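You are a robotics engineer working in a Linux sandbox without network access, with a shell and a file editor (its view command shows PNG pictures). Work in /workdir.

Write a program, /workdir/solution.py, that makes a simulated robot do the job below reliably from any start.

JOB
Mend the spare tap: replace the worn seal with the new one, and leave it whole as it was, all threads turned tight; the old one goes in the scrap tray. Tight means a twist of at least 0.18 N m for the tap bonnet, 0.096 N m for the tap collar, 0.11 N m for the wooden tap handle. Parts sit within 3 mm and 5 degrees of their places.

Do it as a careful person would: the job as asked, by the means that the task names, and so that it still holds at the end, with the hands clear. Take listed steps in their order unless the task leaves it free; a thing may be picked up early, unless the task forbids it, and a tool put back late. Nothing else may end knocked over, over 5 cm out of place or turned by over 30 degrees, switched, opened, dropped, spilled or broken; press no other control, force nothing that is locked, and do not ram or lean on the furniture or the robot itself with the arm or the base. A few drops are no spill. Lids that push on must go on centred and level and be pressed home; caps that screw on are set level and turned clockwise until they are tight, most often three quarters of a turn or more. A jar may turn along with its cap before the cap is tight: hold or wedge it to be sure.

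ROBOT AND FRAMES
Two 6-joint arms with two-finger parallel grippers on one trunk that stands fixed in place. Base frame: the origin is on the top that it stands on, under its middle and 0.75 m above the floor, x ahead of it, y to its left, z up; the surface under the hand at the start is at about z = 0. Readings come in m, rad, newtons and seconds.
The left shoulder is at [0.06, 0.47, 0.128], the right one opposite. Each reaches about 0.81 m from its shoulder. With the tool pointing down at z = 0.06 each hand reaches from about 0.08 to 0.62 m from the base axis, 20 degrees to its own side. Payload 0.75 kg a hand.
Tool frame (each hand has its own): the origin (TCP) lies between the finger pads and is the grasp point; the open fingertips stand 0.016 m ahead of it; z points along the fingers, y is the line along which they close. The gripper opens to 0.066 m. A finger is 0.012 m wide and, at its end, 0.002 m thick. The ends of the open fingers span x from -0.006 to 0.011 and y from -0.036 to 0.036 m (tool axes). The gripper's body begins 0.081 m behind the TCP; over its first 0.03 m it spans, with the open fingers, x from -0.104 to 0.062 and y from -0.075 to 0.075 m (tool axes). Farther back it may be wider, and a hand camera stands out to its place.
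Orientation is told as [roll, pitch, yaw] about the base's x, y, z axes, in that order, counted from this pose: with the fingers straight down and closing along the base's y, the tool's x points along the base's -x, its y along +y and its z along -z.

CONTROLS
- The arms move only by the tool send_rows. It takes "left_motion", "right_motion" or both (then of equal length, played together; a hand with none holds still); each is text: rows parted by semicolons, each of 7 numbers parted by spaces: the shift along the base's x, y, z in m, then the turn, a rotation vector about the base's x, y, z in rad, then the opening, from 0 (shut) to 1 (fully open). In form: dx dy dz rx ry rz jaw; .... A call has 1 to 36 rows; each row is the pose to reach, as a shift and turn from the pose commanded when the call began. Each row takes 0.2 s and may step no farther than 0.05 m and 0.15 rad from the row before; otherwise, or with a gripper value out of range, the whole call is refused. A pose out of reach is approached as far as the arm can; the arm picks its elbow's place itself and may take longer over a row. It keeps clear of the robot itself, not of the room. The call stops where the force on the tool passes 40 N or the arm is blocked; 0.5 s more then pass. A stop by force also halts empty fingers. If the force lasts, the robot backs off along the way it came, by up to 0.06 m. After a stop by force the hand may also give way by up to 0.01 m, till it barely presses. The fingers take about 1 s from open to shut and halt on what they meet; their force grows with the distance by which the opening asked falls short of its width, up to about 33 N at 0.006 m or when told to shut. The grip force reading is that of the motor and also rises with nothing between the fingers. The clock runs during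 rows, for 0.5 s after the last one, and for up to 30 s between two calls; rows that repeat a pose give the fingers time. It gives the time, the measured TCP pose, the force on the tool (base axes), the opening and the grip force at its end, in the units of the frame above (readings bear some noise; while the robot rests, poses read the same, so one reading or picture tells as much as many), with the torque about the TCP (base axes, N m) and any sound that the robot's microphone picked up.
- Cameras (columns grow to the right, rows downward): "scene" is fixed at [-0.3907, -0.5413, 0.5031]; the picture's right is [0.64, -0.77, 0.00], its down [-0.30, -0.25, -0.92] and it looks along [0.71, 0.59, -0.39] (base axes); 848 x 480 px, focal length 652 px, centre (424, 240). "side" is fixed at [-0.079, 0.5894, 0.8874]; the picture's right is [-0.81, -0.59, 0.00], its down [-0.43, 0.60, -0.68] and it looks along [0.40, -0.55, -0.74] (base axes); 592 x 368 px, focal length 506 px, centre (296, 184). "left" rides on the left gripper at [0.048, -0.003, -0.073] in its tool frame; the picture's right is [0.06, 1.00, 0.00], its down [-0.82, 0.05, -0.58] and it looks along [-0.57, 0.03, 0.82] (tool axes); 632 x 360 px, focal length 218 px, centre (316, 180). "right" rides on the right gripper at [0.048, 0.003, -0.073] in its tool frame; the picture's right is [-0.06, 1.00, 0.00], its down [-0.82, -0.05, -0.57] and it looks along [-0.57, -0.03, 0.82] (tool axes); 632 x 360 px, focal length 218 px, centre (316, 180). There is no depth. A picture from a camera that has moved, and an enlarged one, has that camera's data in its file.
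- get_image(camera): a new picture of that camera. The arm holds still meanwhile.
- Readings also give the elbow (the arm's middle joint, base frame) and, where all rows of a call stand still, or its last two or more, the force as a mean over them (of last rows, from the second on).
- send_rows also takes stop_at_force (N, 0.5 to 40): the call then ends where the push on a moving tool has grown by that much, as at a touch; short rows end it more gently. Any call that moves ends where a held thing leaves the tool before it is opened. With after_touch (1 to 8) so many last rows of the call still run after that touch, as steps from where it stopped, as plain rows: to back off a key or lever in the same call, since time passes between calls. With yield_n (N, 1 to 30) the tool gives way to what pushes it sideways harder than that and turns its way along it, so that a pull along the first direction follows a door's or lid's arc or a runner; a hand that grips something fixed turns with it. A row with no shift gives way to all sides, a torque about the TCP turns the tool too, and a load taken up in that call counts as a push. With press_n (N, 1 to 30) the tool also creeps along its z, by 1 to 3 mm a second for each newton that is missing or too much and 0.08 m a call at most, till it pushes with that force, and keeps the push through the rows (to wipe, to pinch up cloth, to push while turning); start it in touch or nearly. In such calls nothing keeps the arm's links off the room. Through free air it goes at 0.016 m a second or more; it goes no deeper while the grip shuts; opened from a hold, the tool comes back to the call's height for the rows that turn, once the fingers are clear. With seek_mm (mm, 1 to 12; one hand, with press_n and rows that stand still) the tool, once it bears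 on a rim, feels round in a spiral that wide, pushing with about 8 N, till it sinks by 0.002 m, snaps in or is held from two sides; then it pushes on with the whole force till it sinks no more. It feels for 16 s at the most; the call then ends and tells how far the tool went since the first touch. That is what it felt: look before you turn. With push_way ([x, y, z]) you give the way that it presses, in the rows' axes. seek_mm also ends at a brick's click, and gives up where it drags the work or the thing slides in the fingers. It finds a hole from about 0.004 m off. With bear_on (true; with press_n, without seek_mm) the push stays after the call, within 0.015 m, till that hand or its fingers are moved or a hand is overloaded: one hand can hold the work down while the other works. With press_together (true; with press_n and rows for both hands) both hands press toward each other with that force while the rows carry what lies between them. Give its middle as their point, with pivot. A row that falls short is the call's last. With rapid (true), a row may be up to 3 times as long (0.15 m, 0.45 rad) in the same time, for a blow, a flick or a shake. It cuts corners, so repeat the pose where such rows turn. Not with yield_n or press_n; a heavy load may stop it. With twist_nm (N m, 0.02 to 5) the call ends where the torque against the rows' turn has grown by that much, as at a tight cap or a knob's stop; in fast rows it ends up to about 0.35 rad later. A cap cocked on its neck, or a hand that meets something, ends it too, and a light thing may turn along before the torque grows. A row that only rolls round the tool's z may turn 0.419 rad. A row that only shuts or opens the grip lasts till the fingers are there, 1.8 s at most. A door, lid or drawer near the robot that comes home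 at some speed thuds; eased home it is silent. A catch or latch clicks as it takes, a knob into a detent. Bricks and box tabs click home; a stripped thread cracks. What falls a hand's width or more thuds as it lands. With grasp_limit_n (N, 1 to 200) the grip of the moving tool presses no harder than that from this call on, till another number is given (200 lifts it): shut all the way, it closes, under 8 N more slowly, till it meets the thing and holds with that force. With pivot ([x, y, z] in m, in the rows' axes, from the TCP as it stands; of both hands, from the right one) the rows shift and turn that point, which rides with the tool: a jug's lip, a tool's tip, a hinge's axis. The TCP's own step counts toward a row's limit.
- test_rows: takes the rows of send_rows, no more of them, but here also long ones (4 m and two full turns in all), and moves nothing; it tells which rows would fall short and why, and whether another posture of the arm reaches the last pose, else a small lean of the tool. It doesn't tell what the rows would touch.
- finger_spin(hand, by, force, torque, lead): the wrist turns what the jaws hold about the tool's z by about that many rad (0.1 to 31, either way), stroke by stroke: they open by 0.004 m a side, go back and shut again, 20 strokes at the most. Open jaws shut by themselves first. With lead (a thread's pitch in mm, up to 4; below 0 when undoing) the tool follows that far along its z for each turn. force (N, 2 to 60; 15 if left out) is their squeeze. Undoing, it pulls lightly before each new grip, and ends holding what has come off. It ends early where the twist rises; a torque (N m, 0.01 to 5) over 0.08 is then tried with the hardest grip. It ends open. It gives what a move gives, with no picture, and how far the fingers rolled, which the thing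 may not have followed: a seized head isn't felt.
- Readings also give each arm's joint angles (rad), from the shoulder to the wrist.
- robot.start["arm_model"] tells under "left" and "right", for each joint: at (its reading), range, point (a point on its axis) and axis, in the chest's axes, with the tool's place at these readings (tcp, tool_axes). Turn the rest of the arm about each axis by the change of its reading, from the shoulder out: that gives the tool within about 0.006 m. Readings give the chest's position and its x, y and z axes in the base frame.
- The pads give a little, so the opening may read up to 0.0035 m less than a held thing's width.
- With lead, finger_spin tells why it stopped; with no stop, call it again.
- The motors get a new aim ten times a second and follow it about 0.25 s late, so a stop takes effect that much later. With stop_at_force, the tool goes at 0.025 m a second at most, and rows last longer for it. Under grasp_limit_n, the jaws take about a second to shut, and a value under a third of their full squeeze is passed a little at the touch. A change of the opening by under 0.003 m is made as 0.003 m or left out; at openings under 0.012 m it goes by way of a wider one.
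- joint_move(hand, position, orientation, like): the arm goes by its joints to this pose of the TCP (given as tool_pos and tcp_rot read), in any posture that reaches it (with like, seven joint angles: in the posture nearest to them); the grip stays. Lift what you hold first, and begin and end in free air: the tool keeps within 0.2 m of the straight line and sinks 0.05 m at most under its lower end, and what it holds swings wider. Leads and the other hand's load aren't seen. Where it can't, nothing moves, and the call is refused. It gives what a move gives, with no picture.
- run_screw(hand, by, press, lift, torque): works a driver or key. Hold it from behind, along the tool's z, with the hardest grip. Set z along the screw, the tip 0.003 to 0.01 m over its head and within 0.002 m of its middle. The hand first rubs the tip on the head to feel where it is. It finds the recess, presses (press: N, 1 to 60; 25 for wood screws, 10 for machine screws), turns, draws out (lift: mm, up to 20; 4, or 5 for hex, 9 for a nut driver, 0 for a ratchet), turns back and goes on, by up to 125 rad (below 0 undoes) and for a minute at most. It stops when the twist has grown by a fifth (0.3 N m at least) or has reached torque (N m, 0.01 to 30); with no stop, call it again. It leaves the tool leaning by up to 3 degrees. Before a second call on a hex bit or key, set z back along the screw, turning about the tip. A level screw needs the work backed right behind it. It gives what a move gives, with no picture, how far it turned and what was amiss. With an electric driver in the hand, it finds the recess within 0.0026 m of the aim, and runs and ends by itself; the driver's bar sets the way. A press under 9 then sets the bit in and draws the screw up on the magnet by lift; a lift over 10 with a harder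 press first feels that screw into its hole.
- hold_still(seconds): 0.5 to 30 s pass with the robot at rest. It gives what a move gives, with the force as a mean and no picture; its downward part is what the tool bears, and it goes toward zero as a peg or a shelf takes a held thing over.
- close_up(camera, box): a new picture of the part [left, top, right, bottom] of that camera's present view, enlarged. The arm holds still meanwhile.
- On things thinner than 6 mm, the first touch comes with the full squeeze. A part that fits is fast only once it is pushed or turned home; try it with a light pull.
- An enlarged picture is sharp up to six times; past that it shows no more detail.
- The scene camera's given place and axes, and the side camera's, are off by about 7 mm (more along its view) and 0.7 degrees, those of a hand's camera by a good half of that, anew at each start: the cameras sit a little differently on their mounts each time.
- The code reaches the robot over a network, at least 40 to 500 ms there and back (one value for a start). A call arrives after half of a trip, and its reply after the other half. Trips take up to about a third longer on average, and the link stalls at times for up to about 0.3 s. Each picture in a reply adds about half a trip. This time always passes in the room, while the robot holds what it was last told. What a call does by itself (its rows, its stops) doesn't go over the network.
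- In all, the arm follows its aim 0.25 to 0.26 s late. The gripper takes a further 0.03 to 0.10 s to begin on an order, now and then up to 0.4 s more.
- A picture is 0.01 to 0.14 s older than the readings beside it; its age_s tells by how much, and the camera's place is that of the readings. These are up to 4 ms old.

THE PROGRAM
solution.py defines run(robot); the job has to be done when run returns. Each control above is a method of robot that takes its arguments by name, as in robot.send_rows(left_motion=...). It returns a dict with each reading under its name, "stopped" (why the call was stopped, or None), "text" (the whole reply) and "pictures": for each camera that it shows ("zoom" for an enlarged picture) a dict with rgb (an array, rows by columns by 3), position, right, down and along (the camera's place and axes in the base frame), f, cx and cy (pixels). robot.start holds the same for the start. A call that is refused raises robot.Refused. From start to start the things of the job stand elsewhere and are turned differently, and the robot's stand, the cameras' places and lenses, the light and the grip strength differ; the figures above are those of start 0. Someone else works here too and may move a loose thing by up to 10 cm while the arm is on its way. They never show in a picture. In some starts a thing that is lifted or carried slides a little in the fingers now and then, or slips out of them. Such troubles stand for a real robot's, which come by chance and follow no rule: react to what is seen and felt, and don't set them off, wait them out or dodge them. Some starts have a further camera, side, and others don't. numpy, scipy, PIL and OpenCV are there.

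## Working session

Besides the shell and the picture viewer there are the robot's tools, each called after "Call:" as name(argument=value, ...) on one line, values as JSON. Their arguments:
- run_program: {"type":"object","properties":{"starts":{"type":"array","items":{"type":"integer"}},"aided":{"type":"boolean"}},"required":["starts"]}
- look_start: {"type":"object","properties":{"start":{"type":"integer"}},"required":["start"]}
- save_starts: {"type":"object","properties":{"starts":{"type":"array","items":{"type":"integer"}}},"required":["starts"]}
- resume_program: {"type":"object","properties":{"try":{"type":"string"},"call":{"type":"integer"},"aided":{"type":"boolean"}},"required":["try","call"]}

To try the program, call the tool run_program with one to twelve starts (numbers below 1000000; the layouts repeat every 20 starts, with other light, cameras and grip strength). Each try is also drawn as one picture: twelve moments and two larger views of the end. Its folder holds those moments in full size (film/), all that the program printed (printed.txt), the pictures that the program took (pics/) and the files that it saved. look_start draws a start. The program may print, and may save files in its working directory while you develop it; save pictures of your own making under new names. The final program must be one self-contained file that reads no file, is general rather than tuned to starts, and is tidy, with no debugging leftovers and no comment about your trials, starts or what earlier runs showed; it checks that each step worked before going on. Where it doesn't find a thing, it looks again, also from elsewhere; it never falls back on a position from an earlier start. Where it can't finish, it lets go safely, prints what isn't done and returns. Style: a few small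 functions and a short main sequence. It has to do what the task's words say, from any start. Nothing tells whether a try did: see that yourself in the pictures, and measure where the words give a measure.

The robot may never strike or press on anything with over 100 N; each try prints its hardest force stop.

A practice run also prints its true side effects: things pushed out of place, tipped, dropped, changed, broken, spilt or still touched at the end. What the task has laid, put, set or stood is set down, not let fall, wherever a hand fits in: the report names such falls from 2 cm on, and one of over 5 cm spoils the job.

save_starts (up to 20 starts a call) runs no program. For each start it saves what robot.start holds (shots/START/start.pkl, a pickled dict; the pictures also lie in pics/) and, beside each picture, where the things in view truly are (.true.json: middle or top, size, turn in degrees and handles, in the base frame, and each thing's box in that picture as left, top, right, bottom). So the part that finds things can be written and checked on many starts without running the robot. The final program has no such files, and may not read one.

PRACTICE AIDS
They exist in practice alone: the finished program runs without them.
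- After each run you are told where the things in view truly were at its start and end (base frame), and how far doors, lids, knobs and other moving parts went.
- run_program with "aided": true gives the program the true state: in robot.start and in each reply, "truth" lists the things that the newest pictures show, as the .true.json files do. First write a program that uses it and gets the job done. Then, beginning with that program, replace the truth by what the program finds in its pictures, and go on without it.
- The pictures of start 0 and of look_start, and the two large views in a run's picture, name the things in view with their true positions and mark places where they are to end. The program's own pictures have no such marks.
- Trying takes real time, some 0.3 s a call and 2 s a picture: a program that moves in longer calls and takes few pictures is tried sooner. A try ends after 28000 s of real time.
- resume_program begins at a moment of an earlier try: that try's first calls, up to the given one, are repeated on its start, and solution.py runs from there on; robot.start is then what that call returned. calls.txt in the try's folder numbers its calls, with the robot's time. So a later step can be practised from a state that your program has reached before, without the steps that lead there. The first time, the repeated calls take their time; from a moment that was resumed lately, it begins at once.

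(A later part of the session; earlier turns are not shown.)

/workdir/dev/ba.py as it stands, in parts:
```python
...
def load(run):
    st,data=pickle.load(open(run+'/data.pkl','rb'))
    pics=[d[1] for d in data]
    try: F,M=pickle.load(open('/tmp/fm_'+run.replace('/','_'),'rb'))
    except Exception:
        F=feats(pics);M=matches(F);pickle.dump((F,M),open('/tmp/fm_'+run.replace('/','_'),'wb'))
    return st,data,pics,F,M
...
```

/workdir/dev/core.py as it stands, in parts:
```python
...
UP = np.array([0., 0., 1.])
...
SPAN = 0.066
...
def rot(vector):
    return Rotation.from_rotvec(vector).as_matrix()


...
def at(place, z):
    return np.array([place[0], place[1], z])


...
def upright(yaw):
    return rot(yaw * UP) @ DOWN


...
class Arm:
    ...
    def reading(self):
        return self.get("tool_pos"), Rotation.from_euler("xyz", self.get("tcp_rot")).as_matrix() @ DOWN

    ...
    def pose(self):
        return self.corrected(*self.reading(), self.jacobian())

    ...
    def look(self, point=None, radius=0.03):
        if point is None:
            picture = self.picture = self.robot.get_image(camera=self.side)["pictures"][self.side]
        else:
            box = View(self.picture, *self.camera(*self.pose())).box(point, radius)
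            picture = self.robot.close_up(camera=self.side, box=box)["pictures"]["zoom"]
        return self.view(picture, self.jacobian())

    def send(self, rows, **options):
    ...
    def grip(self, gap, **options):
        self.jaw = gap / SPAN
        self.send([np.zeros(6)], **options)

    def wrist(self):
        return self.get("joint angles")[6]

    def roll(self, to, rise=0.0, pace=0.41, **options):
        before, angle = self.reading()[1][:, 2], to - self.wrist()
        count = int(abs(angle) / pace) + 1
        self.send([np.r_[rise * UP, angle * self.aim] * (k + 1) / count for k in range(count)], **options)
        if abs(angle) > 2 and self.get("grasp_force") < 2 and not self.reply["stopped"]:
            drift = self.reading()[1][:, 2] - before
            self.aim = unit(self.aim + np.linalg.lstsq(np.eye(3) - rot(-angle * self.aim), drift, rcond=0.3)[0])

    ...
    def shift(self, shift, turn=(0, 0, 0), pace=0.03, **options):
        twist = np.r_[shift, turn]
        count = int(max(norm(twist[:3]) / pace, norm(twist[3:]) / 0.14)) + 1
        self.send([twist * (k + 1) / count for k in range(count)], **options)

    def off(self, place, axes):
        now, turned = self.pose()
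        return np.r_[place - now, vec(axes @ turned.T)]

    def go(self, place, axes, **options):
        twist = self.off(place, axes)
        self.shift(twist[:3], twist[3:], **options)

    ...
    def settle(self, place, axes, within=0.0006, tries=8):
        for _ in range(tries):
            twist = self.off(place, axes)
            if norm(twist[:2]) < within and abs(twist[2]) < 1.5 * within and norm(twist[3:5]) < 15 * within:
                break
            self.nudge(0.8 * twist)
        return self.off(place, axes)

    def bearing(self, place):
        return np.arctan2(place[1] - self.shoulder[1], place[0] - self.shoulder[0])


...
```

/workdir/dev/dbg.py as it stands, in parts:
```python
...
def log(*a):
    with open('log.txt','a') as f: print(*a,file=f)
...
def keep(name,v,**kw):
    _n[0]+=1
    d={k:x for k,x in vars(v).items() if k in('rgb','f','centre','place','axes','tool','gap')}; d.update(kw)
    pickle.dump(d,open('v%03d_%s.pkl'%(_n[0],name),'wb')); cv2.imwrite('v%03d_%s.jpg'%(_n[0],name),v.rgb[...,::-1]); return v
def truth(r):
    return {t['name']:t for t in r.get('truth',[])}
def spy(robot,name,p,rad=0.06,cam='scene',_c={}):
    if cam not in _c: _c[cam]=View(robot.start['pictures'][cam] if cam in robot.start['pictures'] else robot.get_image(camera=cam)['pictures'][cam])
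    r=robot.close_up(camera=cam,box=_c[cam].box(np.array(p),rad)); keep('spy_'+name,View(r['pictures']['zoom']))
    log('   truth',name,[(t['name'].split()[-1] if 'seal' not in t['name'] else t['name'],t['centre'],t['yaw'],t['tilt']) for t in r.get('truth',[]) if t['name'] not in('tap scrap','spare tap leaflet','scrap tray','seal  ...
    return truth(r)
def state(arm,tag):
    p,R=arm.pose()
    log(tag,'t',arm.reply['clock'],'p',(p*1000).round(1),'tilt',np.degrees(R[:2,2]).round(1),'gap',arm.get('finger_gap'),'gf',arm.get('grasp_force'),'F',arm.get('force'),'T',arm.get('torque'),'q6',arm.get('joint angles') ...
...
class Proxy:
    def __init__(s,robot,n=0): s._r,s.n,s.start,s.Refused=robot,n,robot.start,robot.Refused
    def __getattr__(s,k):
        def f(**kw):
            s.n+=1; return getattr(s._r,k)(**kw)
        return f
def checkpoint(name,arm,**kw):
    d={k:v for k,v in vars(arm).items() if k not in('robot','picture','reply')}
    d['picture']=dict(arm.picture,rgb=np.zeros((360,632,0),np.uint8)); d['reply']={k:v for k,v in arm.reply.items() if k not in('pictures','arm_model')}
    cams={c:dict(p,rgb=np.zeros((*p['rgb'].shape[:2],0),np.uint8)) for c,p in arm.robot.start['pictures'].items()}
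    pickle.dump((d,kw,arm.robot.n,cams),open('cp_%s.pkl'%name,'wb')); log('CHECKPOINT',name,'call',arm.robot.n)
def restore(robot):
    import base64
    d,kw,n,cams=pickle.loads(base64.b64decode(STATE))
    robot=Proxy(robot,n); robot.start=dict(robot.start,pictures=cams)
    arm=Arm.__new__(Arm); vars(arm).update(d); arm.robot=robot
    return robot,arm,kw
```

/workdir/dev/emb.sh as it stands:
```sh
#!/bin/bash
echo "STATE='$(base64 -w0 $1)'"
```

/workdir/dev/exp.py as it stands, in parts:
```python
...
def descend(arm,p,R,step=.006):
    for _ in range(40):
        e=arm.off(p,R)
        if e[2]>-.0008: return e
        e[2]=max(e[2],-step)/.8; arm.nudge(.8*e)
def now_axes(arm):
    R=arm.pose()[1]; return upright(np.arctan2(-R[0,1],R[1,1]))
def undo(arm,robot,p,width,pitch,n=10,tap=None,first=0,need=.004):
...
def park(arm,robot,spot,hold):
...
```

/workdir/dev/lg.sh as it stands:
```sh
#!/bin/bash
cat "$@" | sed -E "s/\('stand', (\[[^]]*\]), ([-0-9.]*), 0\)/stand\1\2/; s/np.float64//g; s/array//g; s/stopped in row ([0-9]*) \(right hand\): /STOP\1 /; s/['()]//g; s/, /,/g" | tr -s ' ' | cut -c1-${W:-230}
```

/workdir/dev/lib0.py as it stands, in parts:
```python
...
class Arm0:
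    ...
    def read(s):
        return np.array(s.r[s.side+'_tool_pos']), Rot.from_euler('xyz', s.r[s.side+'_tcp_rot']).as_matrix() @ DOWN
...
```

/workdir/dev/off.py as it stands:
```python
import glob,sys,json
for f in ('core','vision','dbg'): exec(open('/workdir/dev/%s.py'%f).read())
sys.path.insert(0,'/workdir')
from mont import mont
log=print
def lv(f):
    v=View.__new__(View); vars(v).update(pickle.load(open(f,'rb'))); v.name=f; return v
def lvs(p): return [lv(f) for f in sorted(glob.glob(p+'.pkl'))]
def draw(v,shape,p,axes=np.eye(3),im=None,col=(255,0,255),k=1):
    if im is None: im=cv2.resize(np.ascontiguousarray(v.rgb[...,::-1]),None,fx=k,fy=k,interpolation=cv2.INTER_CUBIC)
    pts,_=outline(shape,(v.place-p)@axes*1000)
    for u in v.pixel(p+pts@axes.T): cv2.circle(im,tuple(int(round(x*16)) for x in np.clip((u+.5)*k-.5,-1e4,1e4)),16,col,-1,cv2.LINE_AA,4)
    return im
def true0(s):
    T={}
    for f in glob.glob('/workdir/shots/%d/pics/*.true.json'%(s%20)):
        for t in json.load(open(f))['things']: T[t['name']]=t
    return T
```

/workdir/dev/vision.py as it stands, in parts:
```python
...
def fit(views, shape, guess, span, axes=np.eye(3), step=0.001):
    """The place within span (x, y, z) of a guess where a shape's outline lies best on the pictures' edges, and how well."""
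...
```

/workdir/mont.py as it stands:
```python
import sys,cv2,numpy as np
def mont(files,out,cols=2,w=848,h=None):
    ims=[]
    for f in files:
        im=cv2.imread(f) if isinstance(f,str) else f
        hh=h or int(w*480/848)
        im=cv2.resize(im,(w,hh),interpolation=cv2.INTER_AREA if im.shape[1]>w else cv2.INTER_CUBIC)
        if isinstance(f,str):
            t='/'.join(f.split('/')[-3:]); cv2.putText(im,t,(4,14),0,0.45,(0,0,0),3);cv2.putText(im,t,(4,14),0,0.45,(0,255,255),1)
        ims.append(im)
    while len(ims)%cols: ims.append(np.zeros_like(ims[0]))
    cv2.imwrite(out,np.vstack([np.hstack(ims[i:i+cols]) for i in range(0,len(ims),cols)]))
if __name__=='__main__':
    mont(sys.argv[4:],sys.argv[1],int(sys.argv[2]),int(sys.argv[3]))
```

View /tmp/m.jpg

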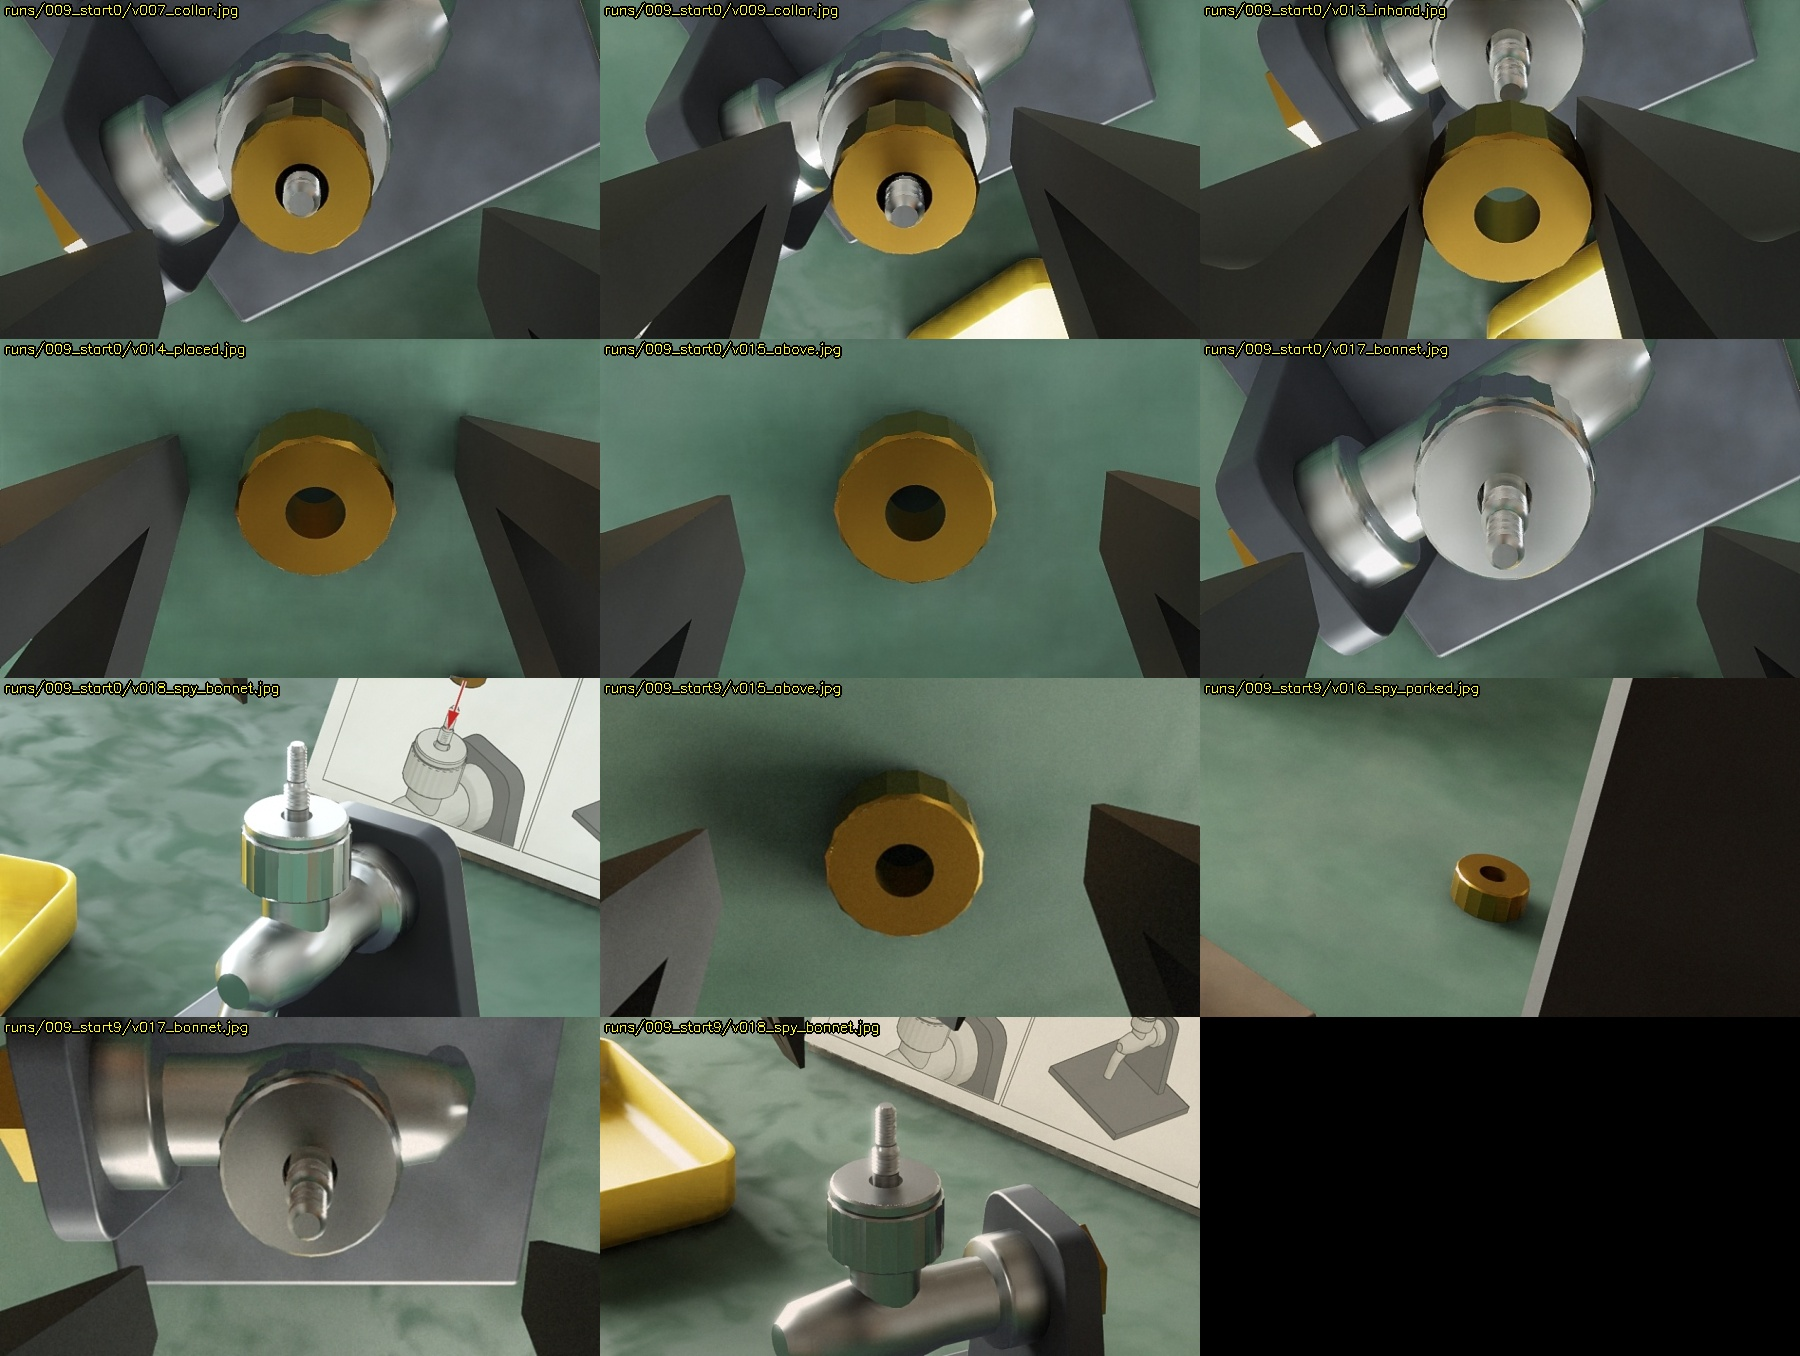

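```bash
cd /workdir; cat dev/core.py dev/vision.py dev/dbg.py dev/exp.py > solution.py; dev/emb.sh runs/009_start0/cp_bonnet.pkl >> solution.py; cat >> solution.py <<'E'
def run(robot):
    robot,arm,kw=restore(robot);p,tap=kw['p'],kw['tap']
    R=now_axes(arm)
    arm.jaw=.046/SPAN
    descend(arm,p+[0,0,-.02],R);keep('bonnet',arm.look(p-.02*UP,.03));spy(robot,'bonnet',at(tap,.125),.04)
    undo(arm,robot,p+[0,0,-.021],.035,.0015,tap=tap,first=0)
    spy(robot,'off',at(tap,.125),.04)
    arm.shift([0,0,.05],stop_at_force=10);state(arm,'up')
    spy(robot,'up',at(tap,.135),.04)
    checkpoint('bonnetoff',arm,p=p,tap=tap)
    park(arm,robot,np.array([.30,-.45,0]),.019)
    arm.jaw=.048/SPAN
    arm.go(p+[0,0,.04],R);keep('washer',arm.look(p-.025*UP,.03));spy(robot,'washer',at(tap,.125),.03)
    spy(robot,'washer',at(tap,.125),.03,cam='side')
    arm.go(p+[0,0,.01],R);keep('washer',arm.look(p-.025*UP,.025))
    checkpoint('washer',arm,p=p,tap=tap)
E
```

```text
(no output)
```

Call:
resume_program(try="009_start0", call=163, aided=true)

```text
start 0: the program ran to its end; ended at 265 s after 63 calls; force stops 0; side effects: none; picture: runs/010_start0/film.png
truly, at the start (base frame, m): spare tap stand middle [0.217, -0.089, 0.076], turned -87.0 degrees; new seal middle [0.195, -0.315, 0.027], turned -108.0 degrees; tap bonnet middle [0.217, -0.089, 0.117], turned -87.0 degrees; tap collar middle [0.217, -0.089, 0.14], turned -87.0 degrees; wooden tap handle middle [0.217, -0.089, 0.193], turned -87.0 degrees; tap scrap top [0.232, 0.118, 0.004], turned -73.0 degrees; spare tap leaflet middle [0.49, -0.146, 0.133], turned -100.0 degrees; seal board middle [0.195, -0.315, 0.017], turned -108.0 degrees
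truly, at the end (base frame, m): spare tap stand middle [0.224, -0.074, 0.076], turned -90.0 degrees; new seal middle [0.195, -0.315, 0.027], turned -108.0 degrees; friction washer middle [0.223, -0.075, 0.121], turned -90.0 degrees; tap bonnet middle [0.224, -0.074, 0.119], turned 154.0 degrees; tap collar middle [0.381, -0.381, 0.006], turned 123.0 degrees; wooden tap handle middle [0.381, -0.522, 0.047], turned -42.0 degrees; tap scrap top [0.232, 0.118, 0.004], turned -73.0 degrees; scrap tray middle [0.232, 0.118, 0.013], turned -73.0 degrees; seal board middle [0.195, -0.315, 0.017], turned -108.0 degrees; spare tap leaflet middle [0.524, -0.139, 0.133], turned -93.0 degrees
```

```bash
cd /workdir; dev/lg.sh runs/010_start0/log.txt; python3 mont.py /tmp/m.jpg 3 600 runs/010_start0/v*.jpg
```

```text
 truth bonnet [stand[0.217,-0.089,0.076]-87.0,new seal,[0.195,-0.315,0.027],-108.0,0,bonnet,[0.217,-0.089,0.117],-87.0,0,collar,[0.381,-0.381,0.006],123.0,0,handle,[0.381,-0.522,0.047],-42.0,0]
back t 211.6 p [215.2 -87.2 119. ] tilt [-0.2 -1.6] gap 0.0448 gf 0.1 F [-2.7 -4.5 -0.5] T [ 0.04 -0.06 0. ] q6 2.501 
 grip t 214.8 p [214.1 -85.3 122.8] tilt [-0.1 0.5] gap 0.0327 gf 32.9 F [ 1.2 4.9 -0.6] T [-0.14 0.01 -0.03] q6 2.496 
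 turned t 217.9 p [216.8 -85.8 123.8] tilt [-0.1 0.8] gap 0.0323 gf 33.0 F [ 2.5 6.2 -6.8] T [-0.08 -0.02 -0.03] q6 -2.498 
 pull t 219.5 p [214.6 -87.9 125.8] tilt [-0.5 -0. ] gap 0.0319 gf 32.2 F [ 1.1 3. -13.7] T [ 0.07 -0.11 -0.04] q6 -2.501 
 truth undo [stand[0.215,-0.09,0.076]-85.0,new seal,[0.195,-0.315,0.027],-108.0,0,bonnet,[0.215,-0.09,0.118],-150.0,0,collar,[0.381,-0.381,0.006],123.0,0,handle,[0.381,-0.522,0.047],-42.0,0]
back t 223.7 p [215.5 -87.2 130.8] tilt [-0.2 0. ] gap 0.0437 gf 0.0 F [ 0.6 2.1 -1.9] T [-0.01 0.05 -0.03] q6 2.496 
 grip t 227.8 p [211.7 -85.2 124.5] tilt [-0.3 -0.3] gap 0.0315 gf 32.7 F [-2.8 -3.8 -0.5] T [-0.03 0.04 -0.02] q6 2.501 
 turned t 231.1 p [213.4 -87.9 124.7] tilt [-0.1 -0.9] gap 0.0315 gf 33.2 F [-2.9 -8.1 6.9] T [-0.27 0. -0.01] q6 -2.487 
 pull t 232.6 p [213.4 -87.9 124.7] tilt [-0.2 -0.8] gap 0.0315 gf 33.0 F [ 0.2 0.8 -0.7] T [-0.06 -0.01 -0.01] q6 -2.492 STOP5 the force on the tool changed by as much as was asked; the commanded pose now lies on the rows line,as
 truth undo [stand[0.215,-0.09,0.076]-85.0,new seal,[0.195,-0.315,0.027],-108.0,0,bonnet,[0.215,-0.09,0.119],141.0,0,collar,[0.381,-0.381,0.006],123.0,0,handle,[0.381,-0.522,0.047],-42.0,0]
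back t 236.8 p [212.7 -89.8 120.4] tilt [ 0.9 -0.9] gap 0.0437 gf 0.0 F [-0.5 -1.8 -1.6] T [ 0.07 -0.05 0.08] q6 2.503 
 grip t 240.2 p [210.9 -82.6 125.2] tilt [-0.5 0.4] gap 0.0308 gf 33.3 F [-2.6 -1.4 0.9] T [-0.1 0.08 0.04] q6 2.482 
 turned t 242.0 p [198.4 -83. 126.6] tilt [-2. -0.2] gap 0.0 gf 18.6 F [ 0.1 -0.2 0.3] T [-0.06 0.08 0. ] q6 0.674 STOP6 the held thing left the tool; the commanded pose is now the measured one
 pull t 243.6 p [198. -84.1 129.8] tilt [-2.2 -0.7] gap 0.0 gf 18.5 F [-0.7 -1.6 -2.4] T [ 0.12 -0.03 -0.01] q6 0.675 
 truth undo [stand[0.224,-0.074,0.076]-90.0,new seal,[0.195,-0.315,0.027],-108.0,0,bonnet,[0.224,-0.074,0.119],154.0,0,collar,[0.381,-0.381,0.006],123.0,0,handle,[0.381,-0.522,0.047],-42.0,0]
 truth off [stand[0.224,-0.074,0.076]-90.0,new seal,[0.195,-0.315,0.027],-108.0,0,bonnet,[0.224,-0.074,0.119],154.0,0,collar,[0.381,-0.381,0.006],123.0,0,handle,[0.381,-0.522,0.047],-42.0,0]
up t 246.3 p [198.8 -82.5 175.9] tilt [-2.5 -1.3] gap 0.0 gf 18.5 F [ 0.8 0.1 -2.6] T [ 0.1 -0.01 0.01] q6 0.675 
 truth up [stand[0.224,-0.074,0.076]-90.0,new seal,[0.195,-0.315,0.027],-108.0,0,bonnet,[0.224,-0.074,0.119],154.0,0,collar,[0.381,-0.381,0.006],123.0,0,handle,[0.381,-0.522,0.047],-42.0,0]
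CHECKPOINT bonnetoff call 207
placed t 256.4 p [ 299.6 -450.3 15.1] tilt [-0.4 0. ] gap 0.0 gf 18.8 F [ 0. 0.4 -1.2] T [ 0.02 -0.08 0. ] q6 0.051 STOP10 the force on the tool changed by as much as was asked; the commanded pose now lies on the rows line,as far 
open t 257.6 p [ 299.5 -449.8 15.1] tilt [-0.4 -0.1] gap 0.022 gf 0.1 F [ 3.3 0.7 -0.1] T [ 0.01 -0.01 -0.01] q6 0.052 
 truth parked [stand[0.224,-0.074,0.076]-90.0,new seal,[0.195,-0.315,0.027],-108.0,0,bonnet,[0.224,-0.074,0.119],154.0,0,collar,[0.381,-0.381,0.006],123.0,0,handle,[0.381,-0.522,0.047],-42.0,0]
 truth washer [stand[0.224,-0.074,0.076]-90.0,new seal,[0.195,-0.315,0.027],-108.0,0,bonnet,[0.224,-0.074,0.119],154.0,0,collar,[0.381,-0.381,0.006],123.0,0,handle,[0.381,-0.522,0.047],-42.0,0]
 truth washer [stand[0.224,-0.074,0.076]-90.0,new seal,[0.195,-0.315,0.027],-108.0,0,bonnet,[0.224,-0.074,0.119],154.0,0,collar,[0.381,-0.381,0.006],123.0,0,handle,[0.381,-0.522,0.047],-42.0,0]
CHECKPOINT washer call 226
```

View /tmp/m.jpg

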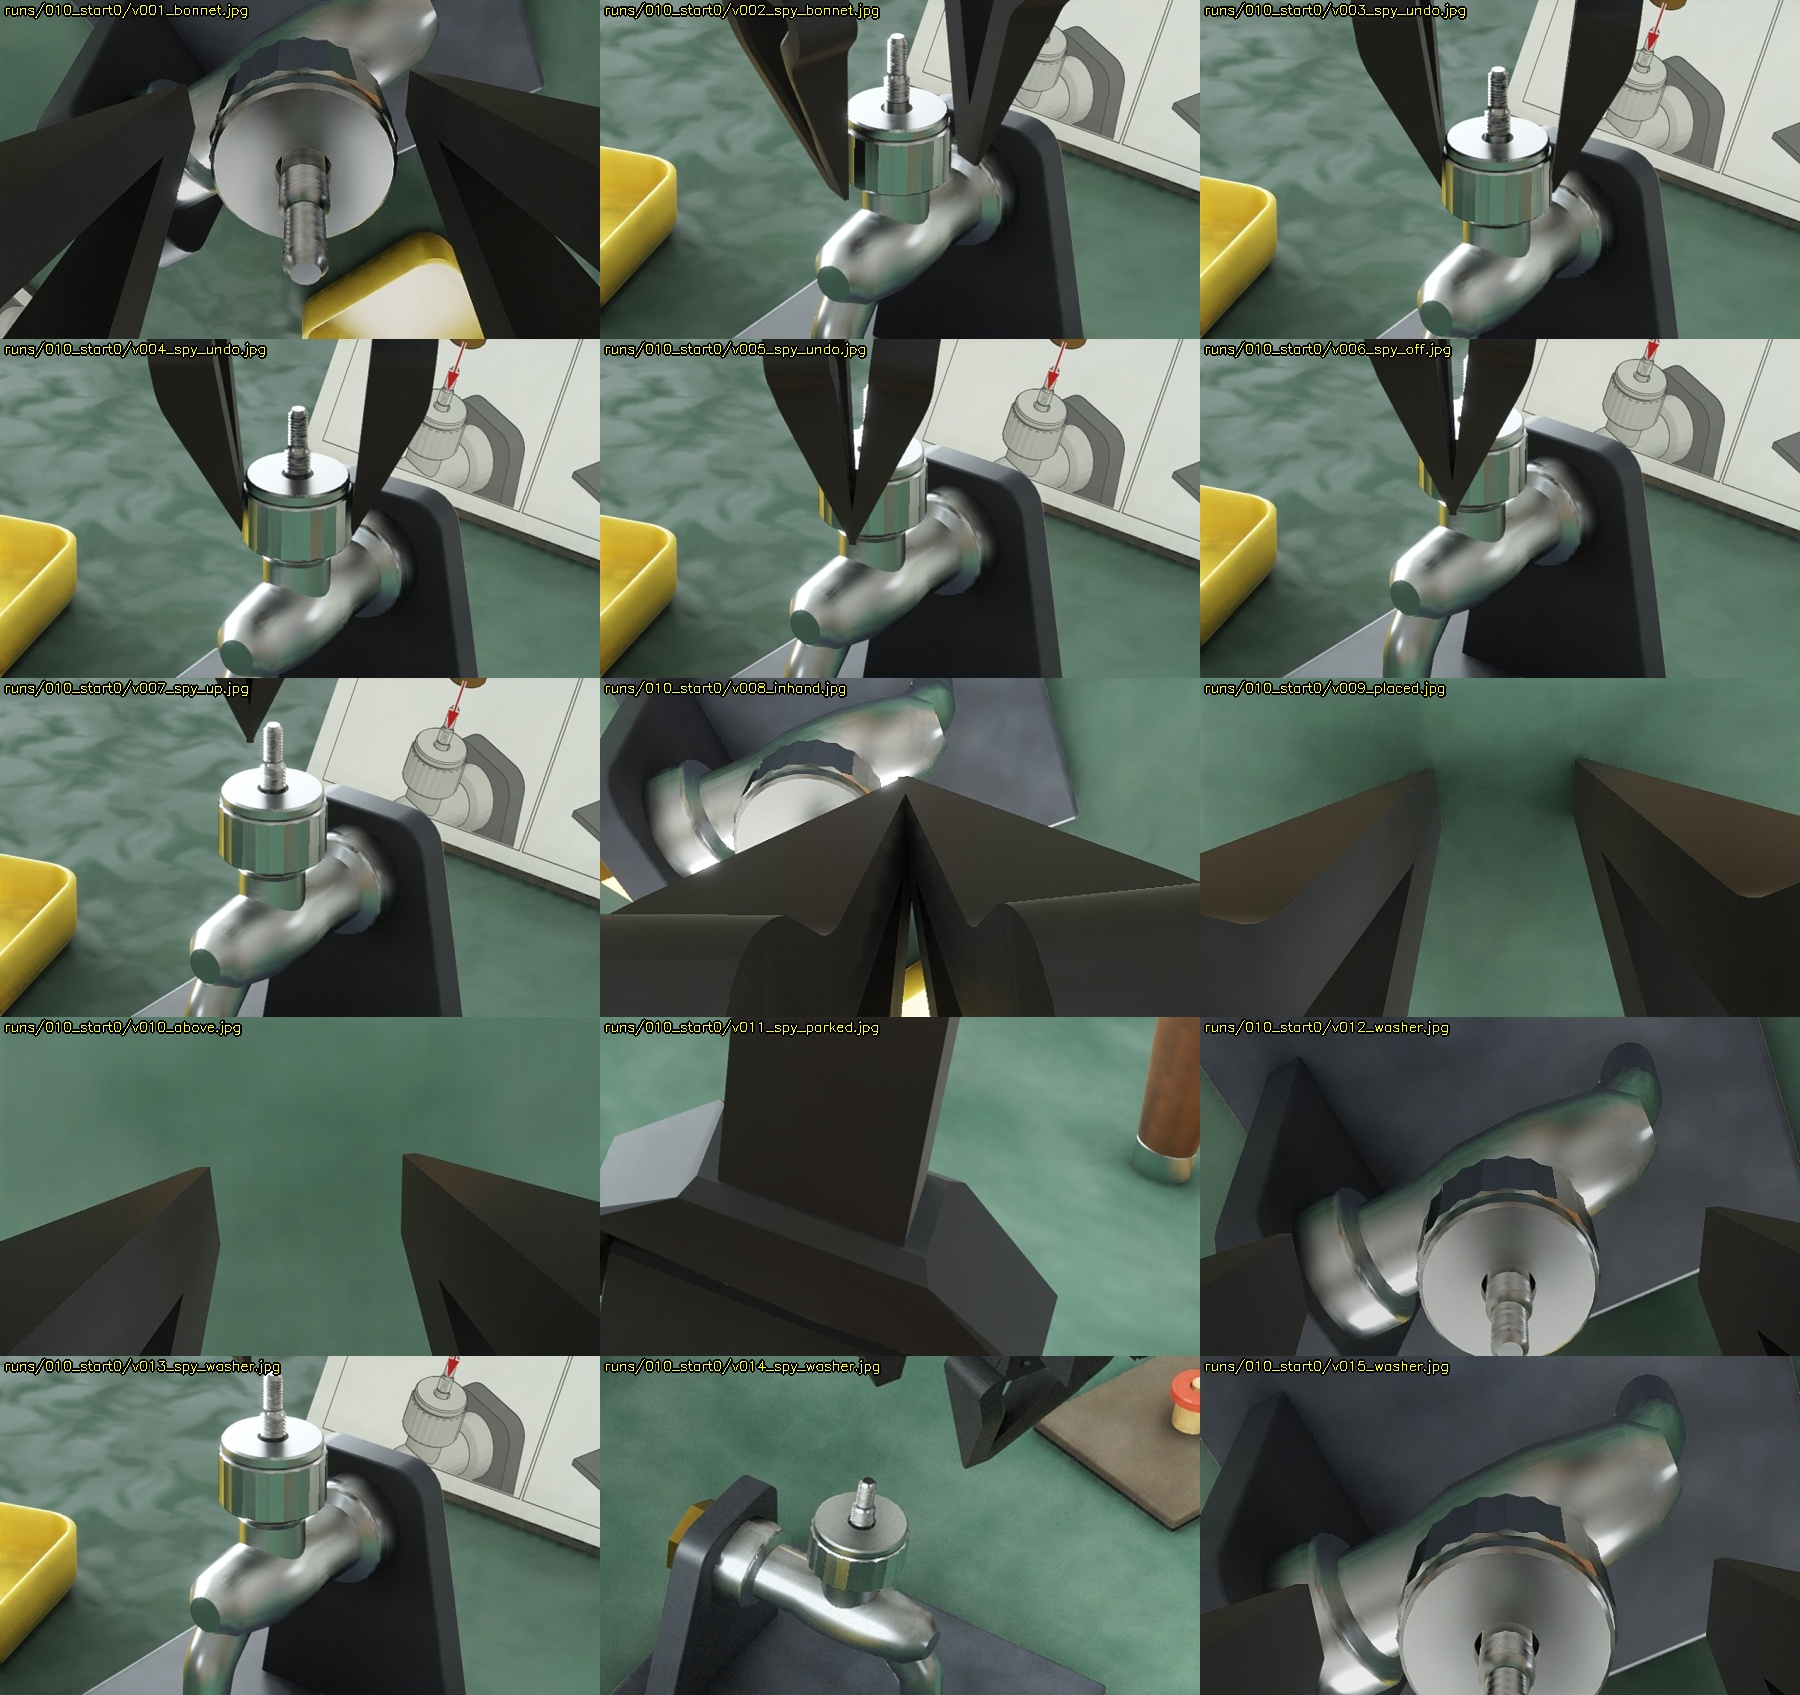

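```bash
cd /workdir
cat > /tmp/a.py <<'E'
exec(open('/workdir/dev/off.py').read())
kw=pickle.load(open('runs/009_start0/cp_bonnet.pkl','rb'))[1];p=kw['p'];print(p)
BON=([(17,-22),(17,-5),(15.8,-4),(16,-1),(15.5,0)],[(15.5,0),(4.75,0)])
STEM=([(3.9,0),(3.9,11),(2.9,12),(2.9,23),(2,24)],[(2,24)])
ims=[]
for f in ['runs/009_start0/v017_bonnet.pkl','runs/010_start0/v001_bonnet.pkl']:
    v=lv(f)
    q,s=fit([v],BON,p-[0,0,.018],[.006,.006,.006]);print(q,s,'tool',(q-v.tool[0])@v.tool[1]*1000)
    q2,s=fit([v],STEM,q,[.003,.003,0]);print(q2,s)
    im=draw(v,BON,q,k=2);draw(v,STEM,q,im=im,k=2,col=(0,255,0));ims.append(im)
print(ims[0].shape)
cv2.imwrite('/tmp/m.jpg',np.vstack(ims))
E
python3 /tmp/a.py
```

```text
[ 0.2152 -0.0858  0.1443]
[ 0.2151 -0.0857  0.1249] 0.556161520691475 tool [-3.8875  0.555  66.173 ]
[ 0.2151 -0.0856  0.1249] 0.6123449849386976
[ 0.2148 -0.0858  0.1262] 0.6254139401399496 tool [-1.2012  1.3056 -4.7603]
[ 0.2151 -0.0859  0.1262] 0.4824667291334514
(720, 1264, 3)
```

View /tmp/m.jpg

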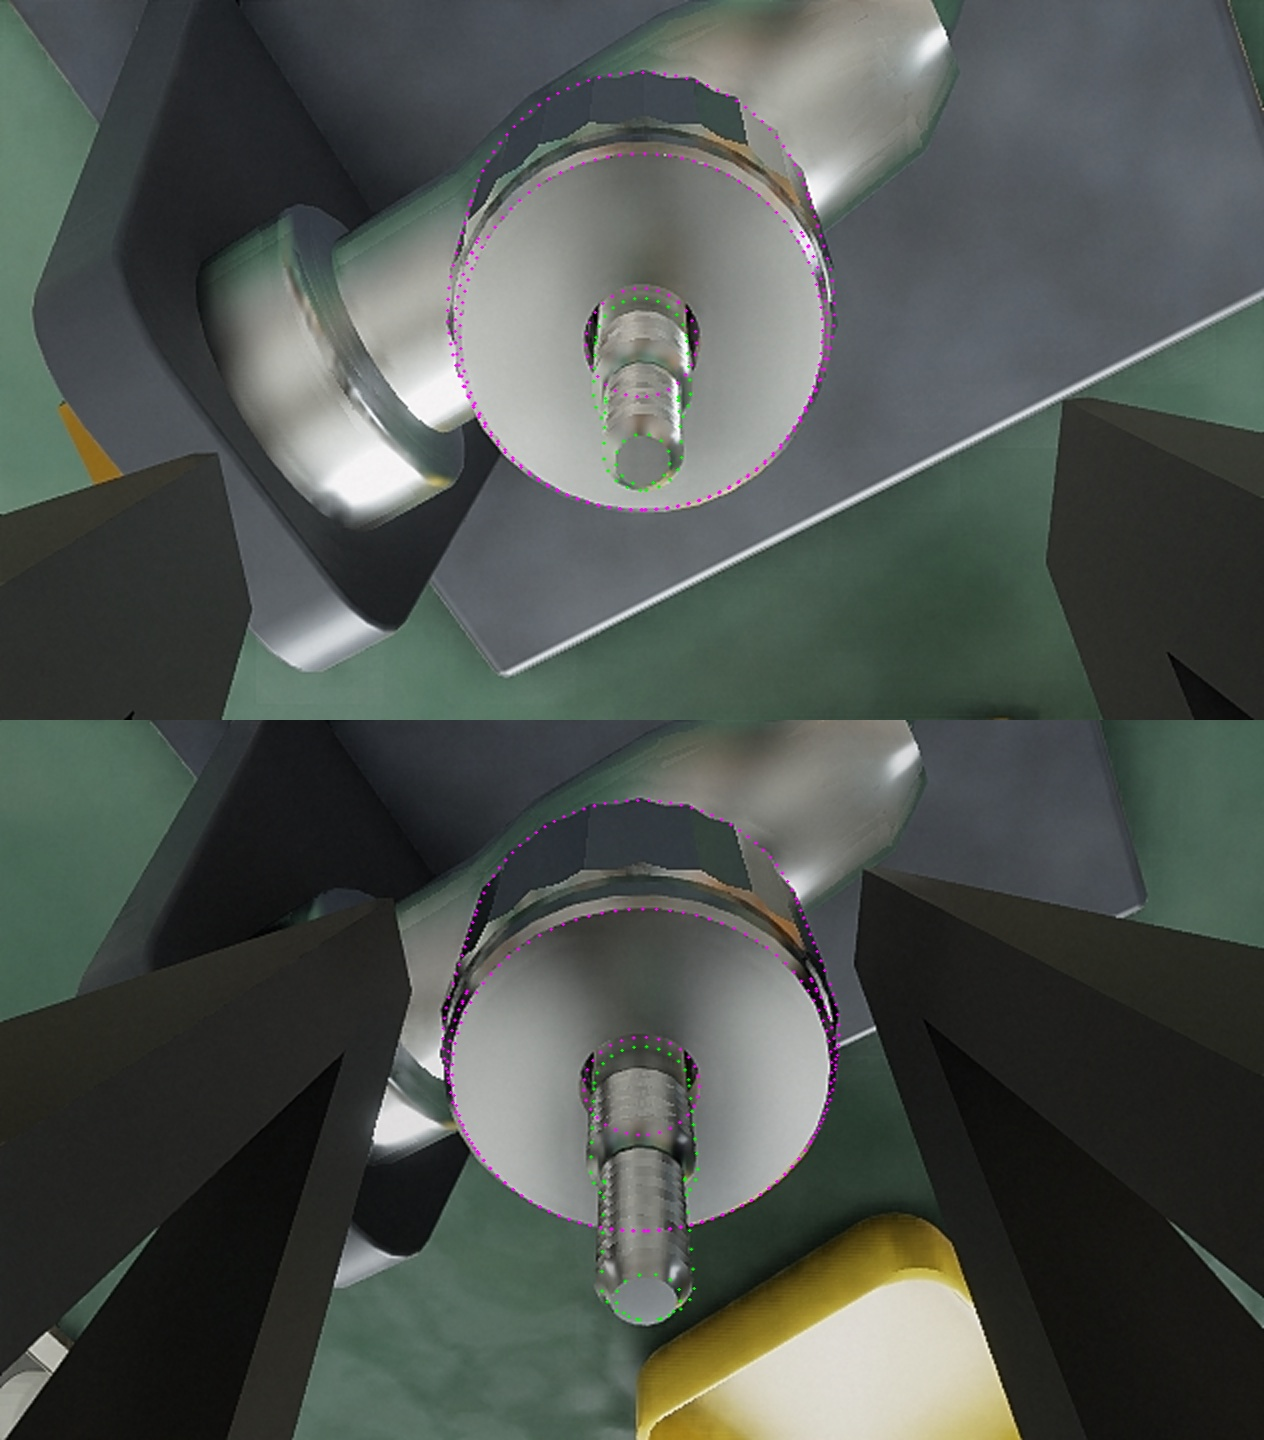

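```bash
cd /workdir; python3 - <<'E'
s=open('dev/dbg.py').read()
s=s.replace("s.n+=1; return getattr(s._r,k)(**kw)","s.n+=1; r=getattr(s._r,k)(**kw); s.T.update(truth(r)); return r")
s=s.replace("robot,n,robot.start,robot.Refused","robot,n,robot.start,robot.Refused; s.T=truth(robot.start)")
s+='''
def tl(robot,*names):
    return ' '.join('%s %s %s %s'%(n.split()[-1] if 'seal' not in n else n,(np.array(t['centre'])*1000).astype(int).tolist(),t['yaw'],t['tilt']) for n,t in robot.T.items() if any(n.endswith(k) for k in names))
'''
open('dev/dbg.py','w').write(s)
s=open('dev/core.py').read()
s=s.replace('''    def roll(self, to, rise=0.0, pace=0.41, **options):
        before, angle = self.reading()[1][:, 2], to - self.wrist()
        count = int(abs(angle) / pace) + 1
        self.send([np.r_[rise * UP, angle * self.aim] * (k + 1) / count for k in range(count)], **options)
''','''    def roll(self, to, rise=0.0, pace=0.41, about=np.zeros(3), **options):
        before, angle = self.reading()[1][:, 2], to - self.wrist()
        shares = np.linspace(0, 1, int(abs(angle) / pace) + 2)[1:]
        self.send([np.r_[s * rise * UP + about - rot(s * angle * self.aim) @ about, s * angle * self.aim] for s in shares],
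                  **options)
''')
open('dev/core.py','w').write(s)
E
cat dev/core.py dev/vision.py dev/dbg.py dev/exp.py > solution.py; dev/emb.sh runs/009_start0/cp_bonnet.pkl >> solution.py; cat >> solution.py <<'E'
BON=([(17,-22),(17,-5),(15.8,-4),(16,-1),(15.5,0)],[(15.5,0),(4.75,0)])
def run(robot):
    robot,arm,kw=restore(robot);p,tap=kw['p'],kw['tap']
    R=now_axes(arm)
    arm.jaw=.046/SPAN
    q=p-[0,0,.018]
    def see(tag):
        nonlocal q
        v=keep(tag,arm.look(q,.03));q,s=fit([v],BON,q,[.005,.005,.003]);e=(q-v.tool[0])@v.tool[1]
        state(arm,tag);log('      q',(q*1000).round(1),'s %.2f'%s,'tool',(e*1000).round(1),tl(robot,'stand','bonnet'))
        return v.tool[1]@[e[0],e[1],0]
    see('far')
    descend(arm,q+[0,0,-.005],R);see('near')
    arm.roll(2.5)
    for x,to,piv,opt in [(.003,-2.5,1,{}),(.003,2,0,{}),(.006,-2.5,1,{}),(0,2,1,{}),(.003,-2.5,1,dict(yield_n=1)),(.003,2,0,dict(yield_n=1)),(.0015,-2.5,0,{})]:
        log('== x',x,'pivot',piv,opt)
        R=now_axes(arm);arm.settle(q-[0,0,.005]-x*R[:,0],R,.0007,6);see('open')
        arm.grip(0);e=see('grip')
        arm.roll(to,rise=-np.sign(to)*.001,about=e*piv,**opt);see('turn')
        arm.grip(.044)
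E
```

```text
(no output)
```

Call:
resume_program(try="009_start0", call=163, aided=true)

```text
start 0: the program crashed; ended at 233 s after 43 calls; force stops 0; side effects: tap bonnet is still touched; picture: runs/011_start0/film.png
truly, at the start (base frame, m): spare tap stand middle [0.217, -0.089, 0.076], turned -87.0 degrees; new seal middle [0.195, -0.315, 0.027], turned -108.0 degrees; tap bonnet middle [0.217, -0.089, 0.117], turned -87.0 degrees; tap collar middle [0.217, -0.089, 0.14], turned -87.0 degrees; wooden tap handle middle [0.217, -0.089, 0.193], turned -87.0 degrees; tap scrap top [0.232, 0.118, 0.004], turned -73.0 degrees; spare tap leaflet middle [0.49, -0.146, 0.133], turned -100.0 degrees; seal board middle [0.195, -0.315, 0.017], turned -108.0 degrees
truly, at the end (base frame, m): spare tap stand middle [0.214, -0.091, 0.076], turned -84.0 degrees; new seal middle [0.195, -0.315, 0.027], turned -108.0 degrees; friction washer middle [0.214, -0.091, 0.121], turned -84.0 degrees; tap bonnet middle [0.214, -0.091, 0.117], turned -44.0 degrees; tap collar middle [0.381, -0.381, 0.006], turned 123.0 degrees; wooden tap handle middle [0.381, -0.522, 0.047], turned -42.0 degrees; tap scrap top [0.232, 0.118, 0.004], turned -73.0 degrees; scrap tray middle [0.232, 0.118, 0.013], turned -73.0 degrees; seal board middle [0.195, -0.315, 0.017], turned -108.0 degrees; spare tap leaflet middle [0.524, -0.139, 0.133], turned -93.0 degrees
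Traceback (most recent call last):
  File "solution.py", line 403, in run
    arm.roll(to,rise=-np.sign(to)*.001,about=e*piv,**opt);see('turn')
    ~~~~~~~~^^^^^^^^^^^^^^^^^^^^^^^^^^^^^^^^^^^^^^^^^^^^^
  File "solution.py", line 158, in roll
    self.send([np.r_[s * rise * UP + about - rot(s * angle * self.aim) @ about, s * angle * self.aim] for s in shares],
    ~~~~~~~~~^^^^^^^^^^^^^^^^^^^^^^^^^^^^^^^^^^^^^^^^^^^^^^^^^^^^^^^^^^^^^^^^^^^^^^^^^^^^^^^^^^^^^^^^^^^^^^^^^^^^^^^^^^
  File "solution.py", line 140, in send
    self.reply = self.robot.send_rows(**{self.side + "_motion": text}, **options)
                 ~~~~~~~~~~~~~~~~~~~~^^^^^^^^^^^^^^^^^^^^^^^^^^^^^^^^^^^^^^^^^^^^
  File "solution.py", line 340, in f
    s.n+=1; r=getattr(s._r,k)(**kw); s.T.update(truth(r)); return r
              ~~~~~~~~~~~~~~~^^^^^^
Refused: row 1 steps farther than a row can; nothing moved
```

```bash
cd /workdir; dev/lg.sh runs/011_start0/log.txt
```

```text
far t 200.1 p [213. -90.9 191. ] tilt [0.7 1.2] gap 0.0479 gf 0.1 F [-1.6 -4.3 -1.7] T [ 0.08 -0.04 0.01] q6 0.066 
 q [214.9 -85.9 125.6] s 0.55 tool [-3.4 0.7 65.4] stand [217,-89,76] -87.0 0 bonnet [217,-89,117] -87.0 0
near t 208.7 p [215.4 -85.4 120.1] tilt [-0. -0.3] gap 0.0448 gf 0.1 F [0.8 1.2 2. ] T [-0.06 0.09 -0.02] q6 0.065 
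 q [214.8 -85.9 126.1] s 0.62 tool [ 0.5 0.8 -5.8] stand [217,-89,76] -87.0 0 bonnet [217,-89,117] -87.0 0
== x 0.003 pivot 1 {}
open t 212.9 p [215.7 -88.9 120.7] tilt [0.2 0.1] gap 0.0448 gf 0.0 F [ 1.3 5.1 -0.7] T [-0.08 0. -0.02] q6 2.494 
 q [215.7 -87.3 126. ] s 0.58 tool [ 1.3 0.3 -5. ] stand [217,-89,76] -87.0 0 bonnet [217,-89,117] -87.0 0
grip t 214.1 p [215.5 -89.1 120.8] tilt [0. 0.1] gap 0.0331 gf 33.1 F [1.3 4.6 0.5] T [-0.17 -0.1 -0.03] q6 2.489 
 q [215.6 -87.4 125.7] s 0.57 tool [ 1.4 0.5 -4.6] stand [217,-89,76] -87.0 0 bonnet [217,-89,117] -87.0 0
turn t 217.5 p [210.2 -90.6 122.3] tilt [-0.3 -0.8] gap 0.0331 gf 33.1 F [-2.2 -1.4 1.8] T [-0.15 0.12 -0.06] q6 -2.48 
 q [211.8 -90.2 126.8] s 0.54 tool [ 1. 0.6 -4.4] stand [214,-91,76] -84.0 0 bonnet [214,-91,118] -160.0 0
== x 0.003 pivot 0 {}
open t 223.3 p [208.8 -92.1 123.6] tilt [0.2 0.2] gap 0.0441 gf 0.1 F [-0.8 -3.2 -0.5] T [ 0.04 -0.01 0.01] q6 -2.48 
 q [212.1 -90.1 127. ] s 0.58 tool [ 3. 0.1 -2.9] stand [214,-91,76] -84.0 0 bonnet [214,-91,118] -160.0 0
grip t 224.5 p [208.7 -91.6 123.8] tilt [0.1 0.3] gap 0.0331 gf 33.6 F [-4.2 -5. 1.2] T [ 0.1 -0.04 0.04] q6 -2.484 
 q [212. -90.2 126.8] s 0.57 tool [ 2.7 0.5 -2.6] stand [214,-91,76] -84.0 0 bonnet [214,-91,118] -160.0 0
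turn t 227.5 p [212.7 -90.6 123. ] tilt [-0.2 0.4] gap 0.0315 gf 33.5 F [-0.7 -2.5 4.5] T [ 0.08 -0.18 0.06] q6 1.977 
 q [213.1 -90. 125.8] s 0.53 tool [ 0.1 0.3 -2.4] stand [214,-91,76] -84.0 0 bonnet [214,-91,117] -44.0 0
== x 0.006 pivot 1 {}
open t 231.6 p [217. -94.5 119.8] tilt [-0.1 -0.3] gap 0.0437 gf 0.0 F [-1.8 -4. -0.7] T [0.13 0.02 0.01] q6 1.977 
 q [212.8 -90. 126. ] s 0.56 tool [ 6. 0.4 -5.7] stand [214,-91,76] -84.0 0 bonnet [214,-91,117] -44.0 0
grip t 232.8 p [217.4 -94.7 120.1] tilt [-0.1 -0.3] gap 0.0315 gf 33.4 F [-2.4 -4.9 0.7] T [ 0.13 -0.08 0.01] q6 1.977 
 q [212.8 -89.9 126. ] s 0.59 tool [ 6.5 0.3 -5.7] stand [214,-91,76] -84.0 0 bonnet [214,-91,117] -44.0 0
```

```bash
cd /workdir
cat dev/core.py dev/vision.py dev/dbg.py dev/exp.py > solution.py; dev/emb.sh runs/009_start0/cp_bonnet.pkl >> solution.py; cat >> solution.py <<'E'
BON=([(17,-22),(17,-5),(15.8,-4),(16,-1),(15.5,0)],[(15.5,0),(4.75,0)])
def run(robot):
    robot,arm,kw=restore(robot);p,tap=kw['p'],kw['tap']
    R=now_axes(arm)
    for d in (.001,.0015,.0019,.0021,.0026):
        try:
            arm.send([np.r_[d,0,0,.41*arm.aim],np.zeros(6)]);log('ok',d)
        except robot.Refused as e: log(d,e); robot.n-=0
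    arm.jaw=.046/SPAN
    q=p-[0,0,.018]
    def see(tag):
        nonlocal q
        v=keep(tag,arm.look(q,.03));q,s=fit([v],BON,q,[.005,.005,.003]);e=(q-v.tool[0])@v.tool[1]
        state(arm,tag);log('      q',(q*1000).round(1),'s %.2f'%s,'tool',(e*1000).round(1),tl(robot,'stand','bonnet'))
        return v.tool[1]@[e[0],e[1],0]
    see('far')
    descend(arm,q+[0,0,-.005],R);see('near')
    for k in range(7):
        arm.grip(.044);arm.roll(2.5);see('back')
        R=now_axes(arm);arm.settle(q-[0,0,.005]-.0025*R[:,0],R,.0007,6)
        arm.grip(0);e=see('grip')
        if k==0:
            for j in range(8):
                arm.send([np.r_[0,0,0,-.03*arm.aim]]);state(arm,'break')
        arm.roll(-2.5,rise=.001,about=.0025*arm.pose()[1][:,0]);see('turn')
        if k<2: continue
        z0=arm.pose()[0][2]
        arm.shift([0,0,.008],pace=.002,stop_at_force=8);see('pull')
        if arm.pose()[0][2]>z0+.003 and not arm.reply['stopped']: break
    spy(robot,'off',at(tap,.125),.04)
    arm.shift([0,0,.05],stop_at_force=10);state(arm,'up')
    spy(robot,'up',at(tap,.135),.04)
    checkpoint('bonnetoff',arm,p=p,tap=tap)
    park(arm,robot,np.array([.30,-.45,0]),.019)
    arm.jaw=.048/SPAN
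    R=upright(arm.bearing(tap))
    arm.go(p+[0,0,.04],R);keep('washer',arm.look(p-.025*UP,.03));spy(robot,'washer',at(tap,.125),.03)
    spy(robot,'washer',at(tap,.125),.03,cam='side')
    arm.go(p+[0,0,.01],R);keep('washer',arm.look(p-.025*UP,.025))
    checkpoint('washer',arm,p=p,tap=tap)
E
```

```text
(no output)
```

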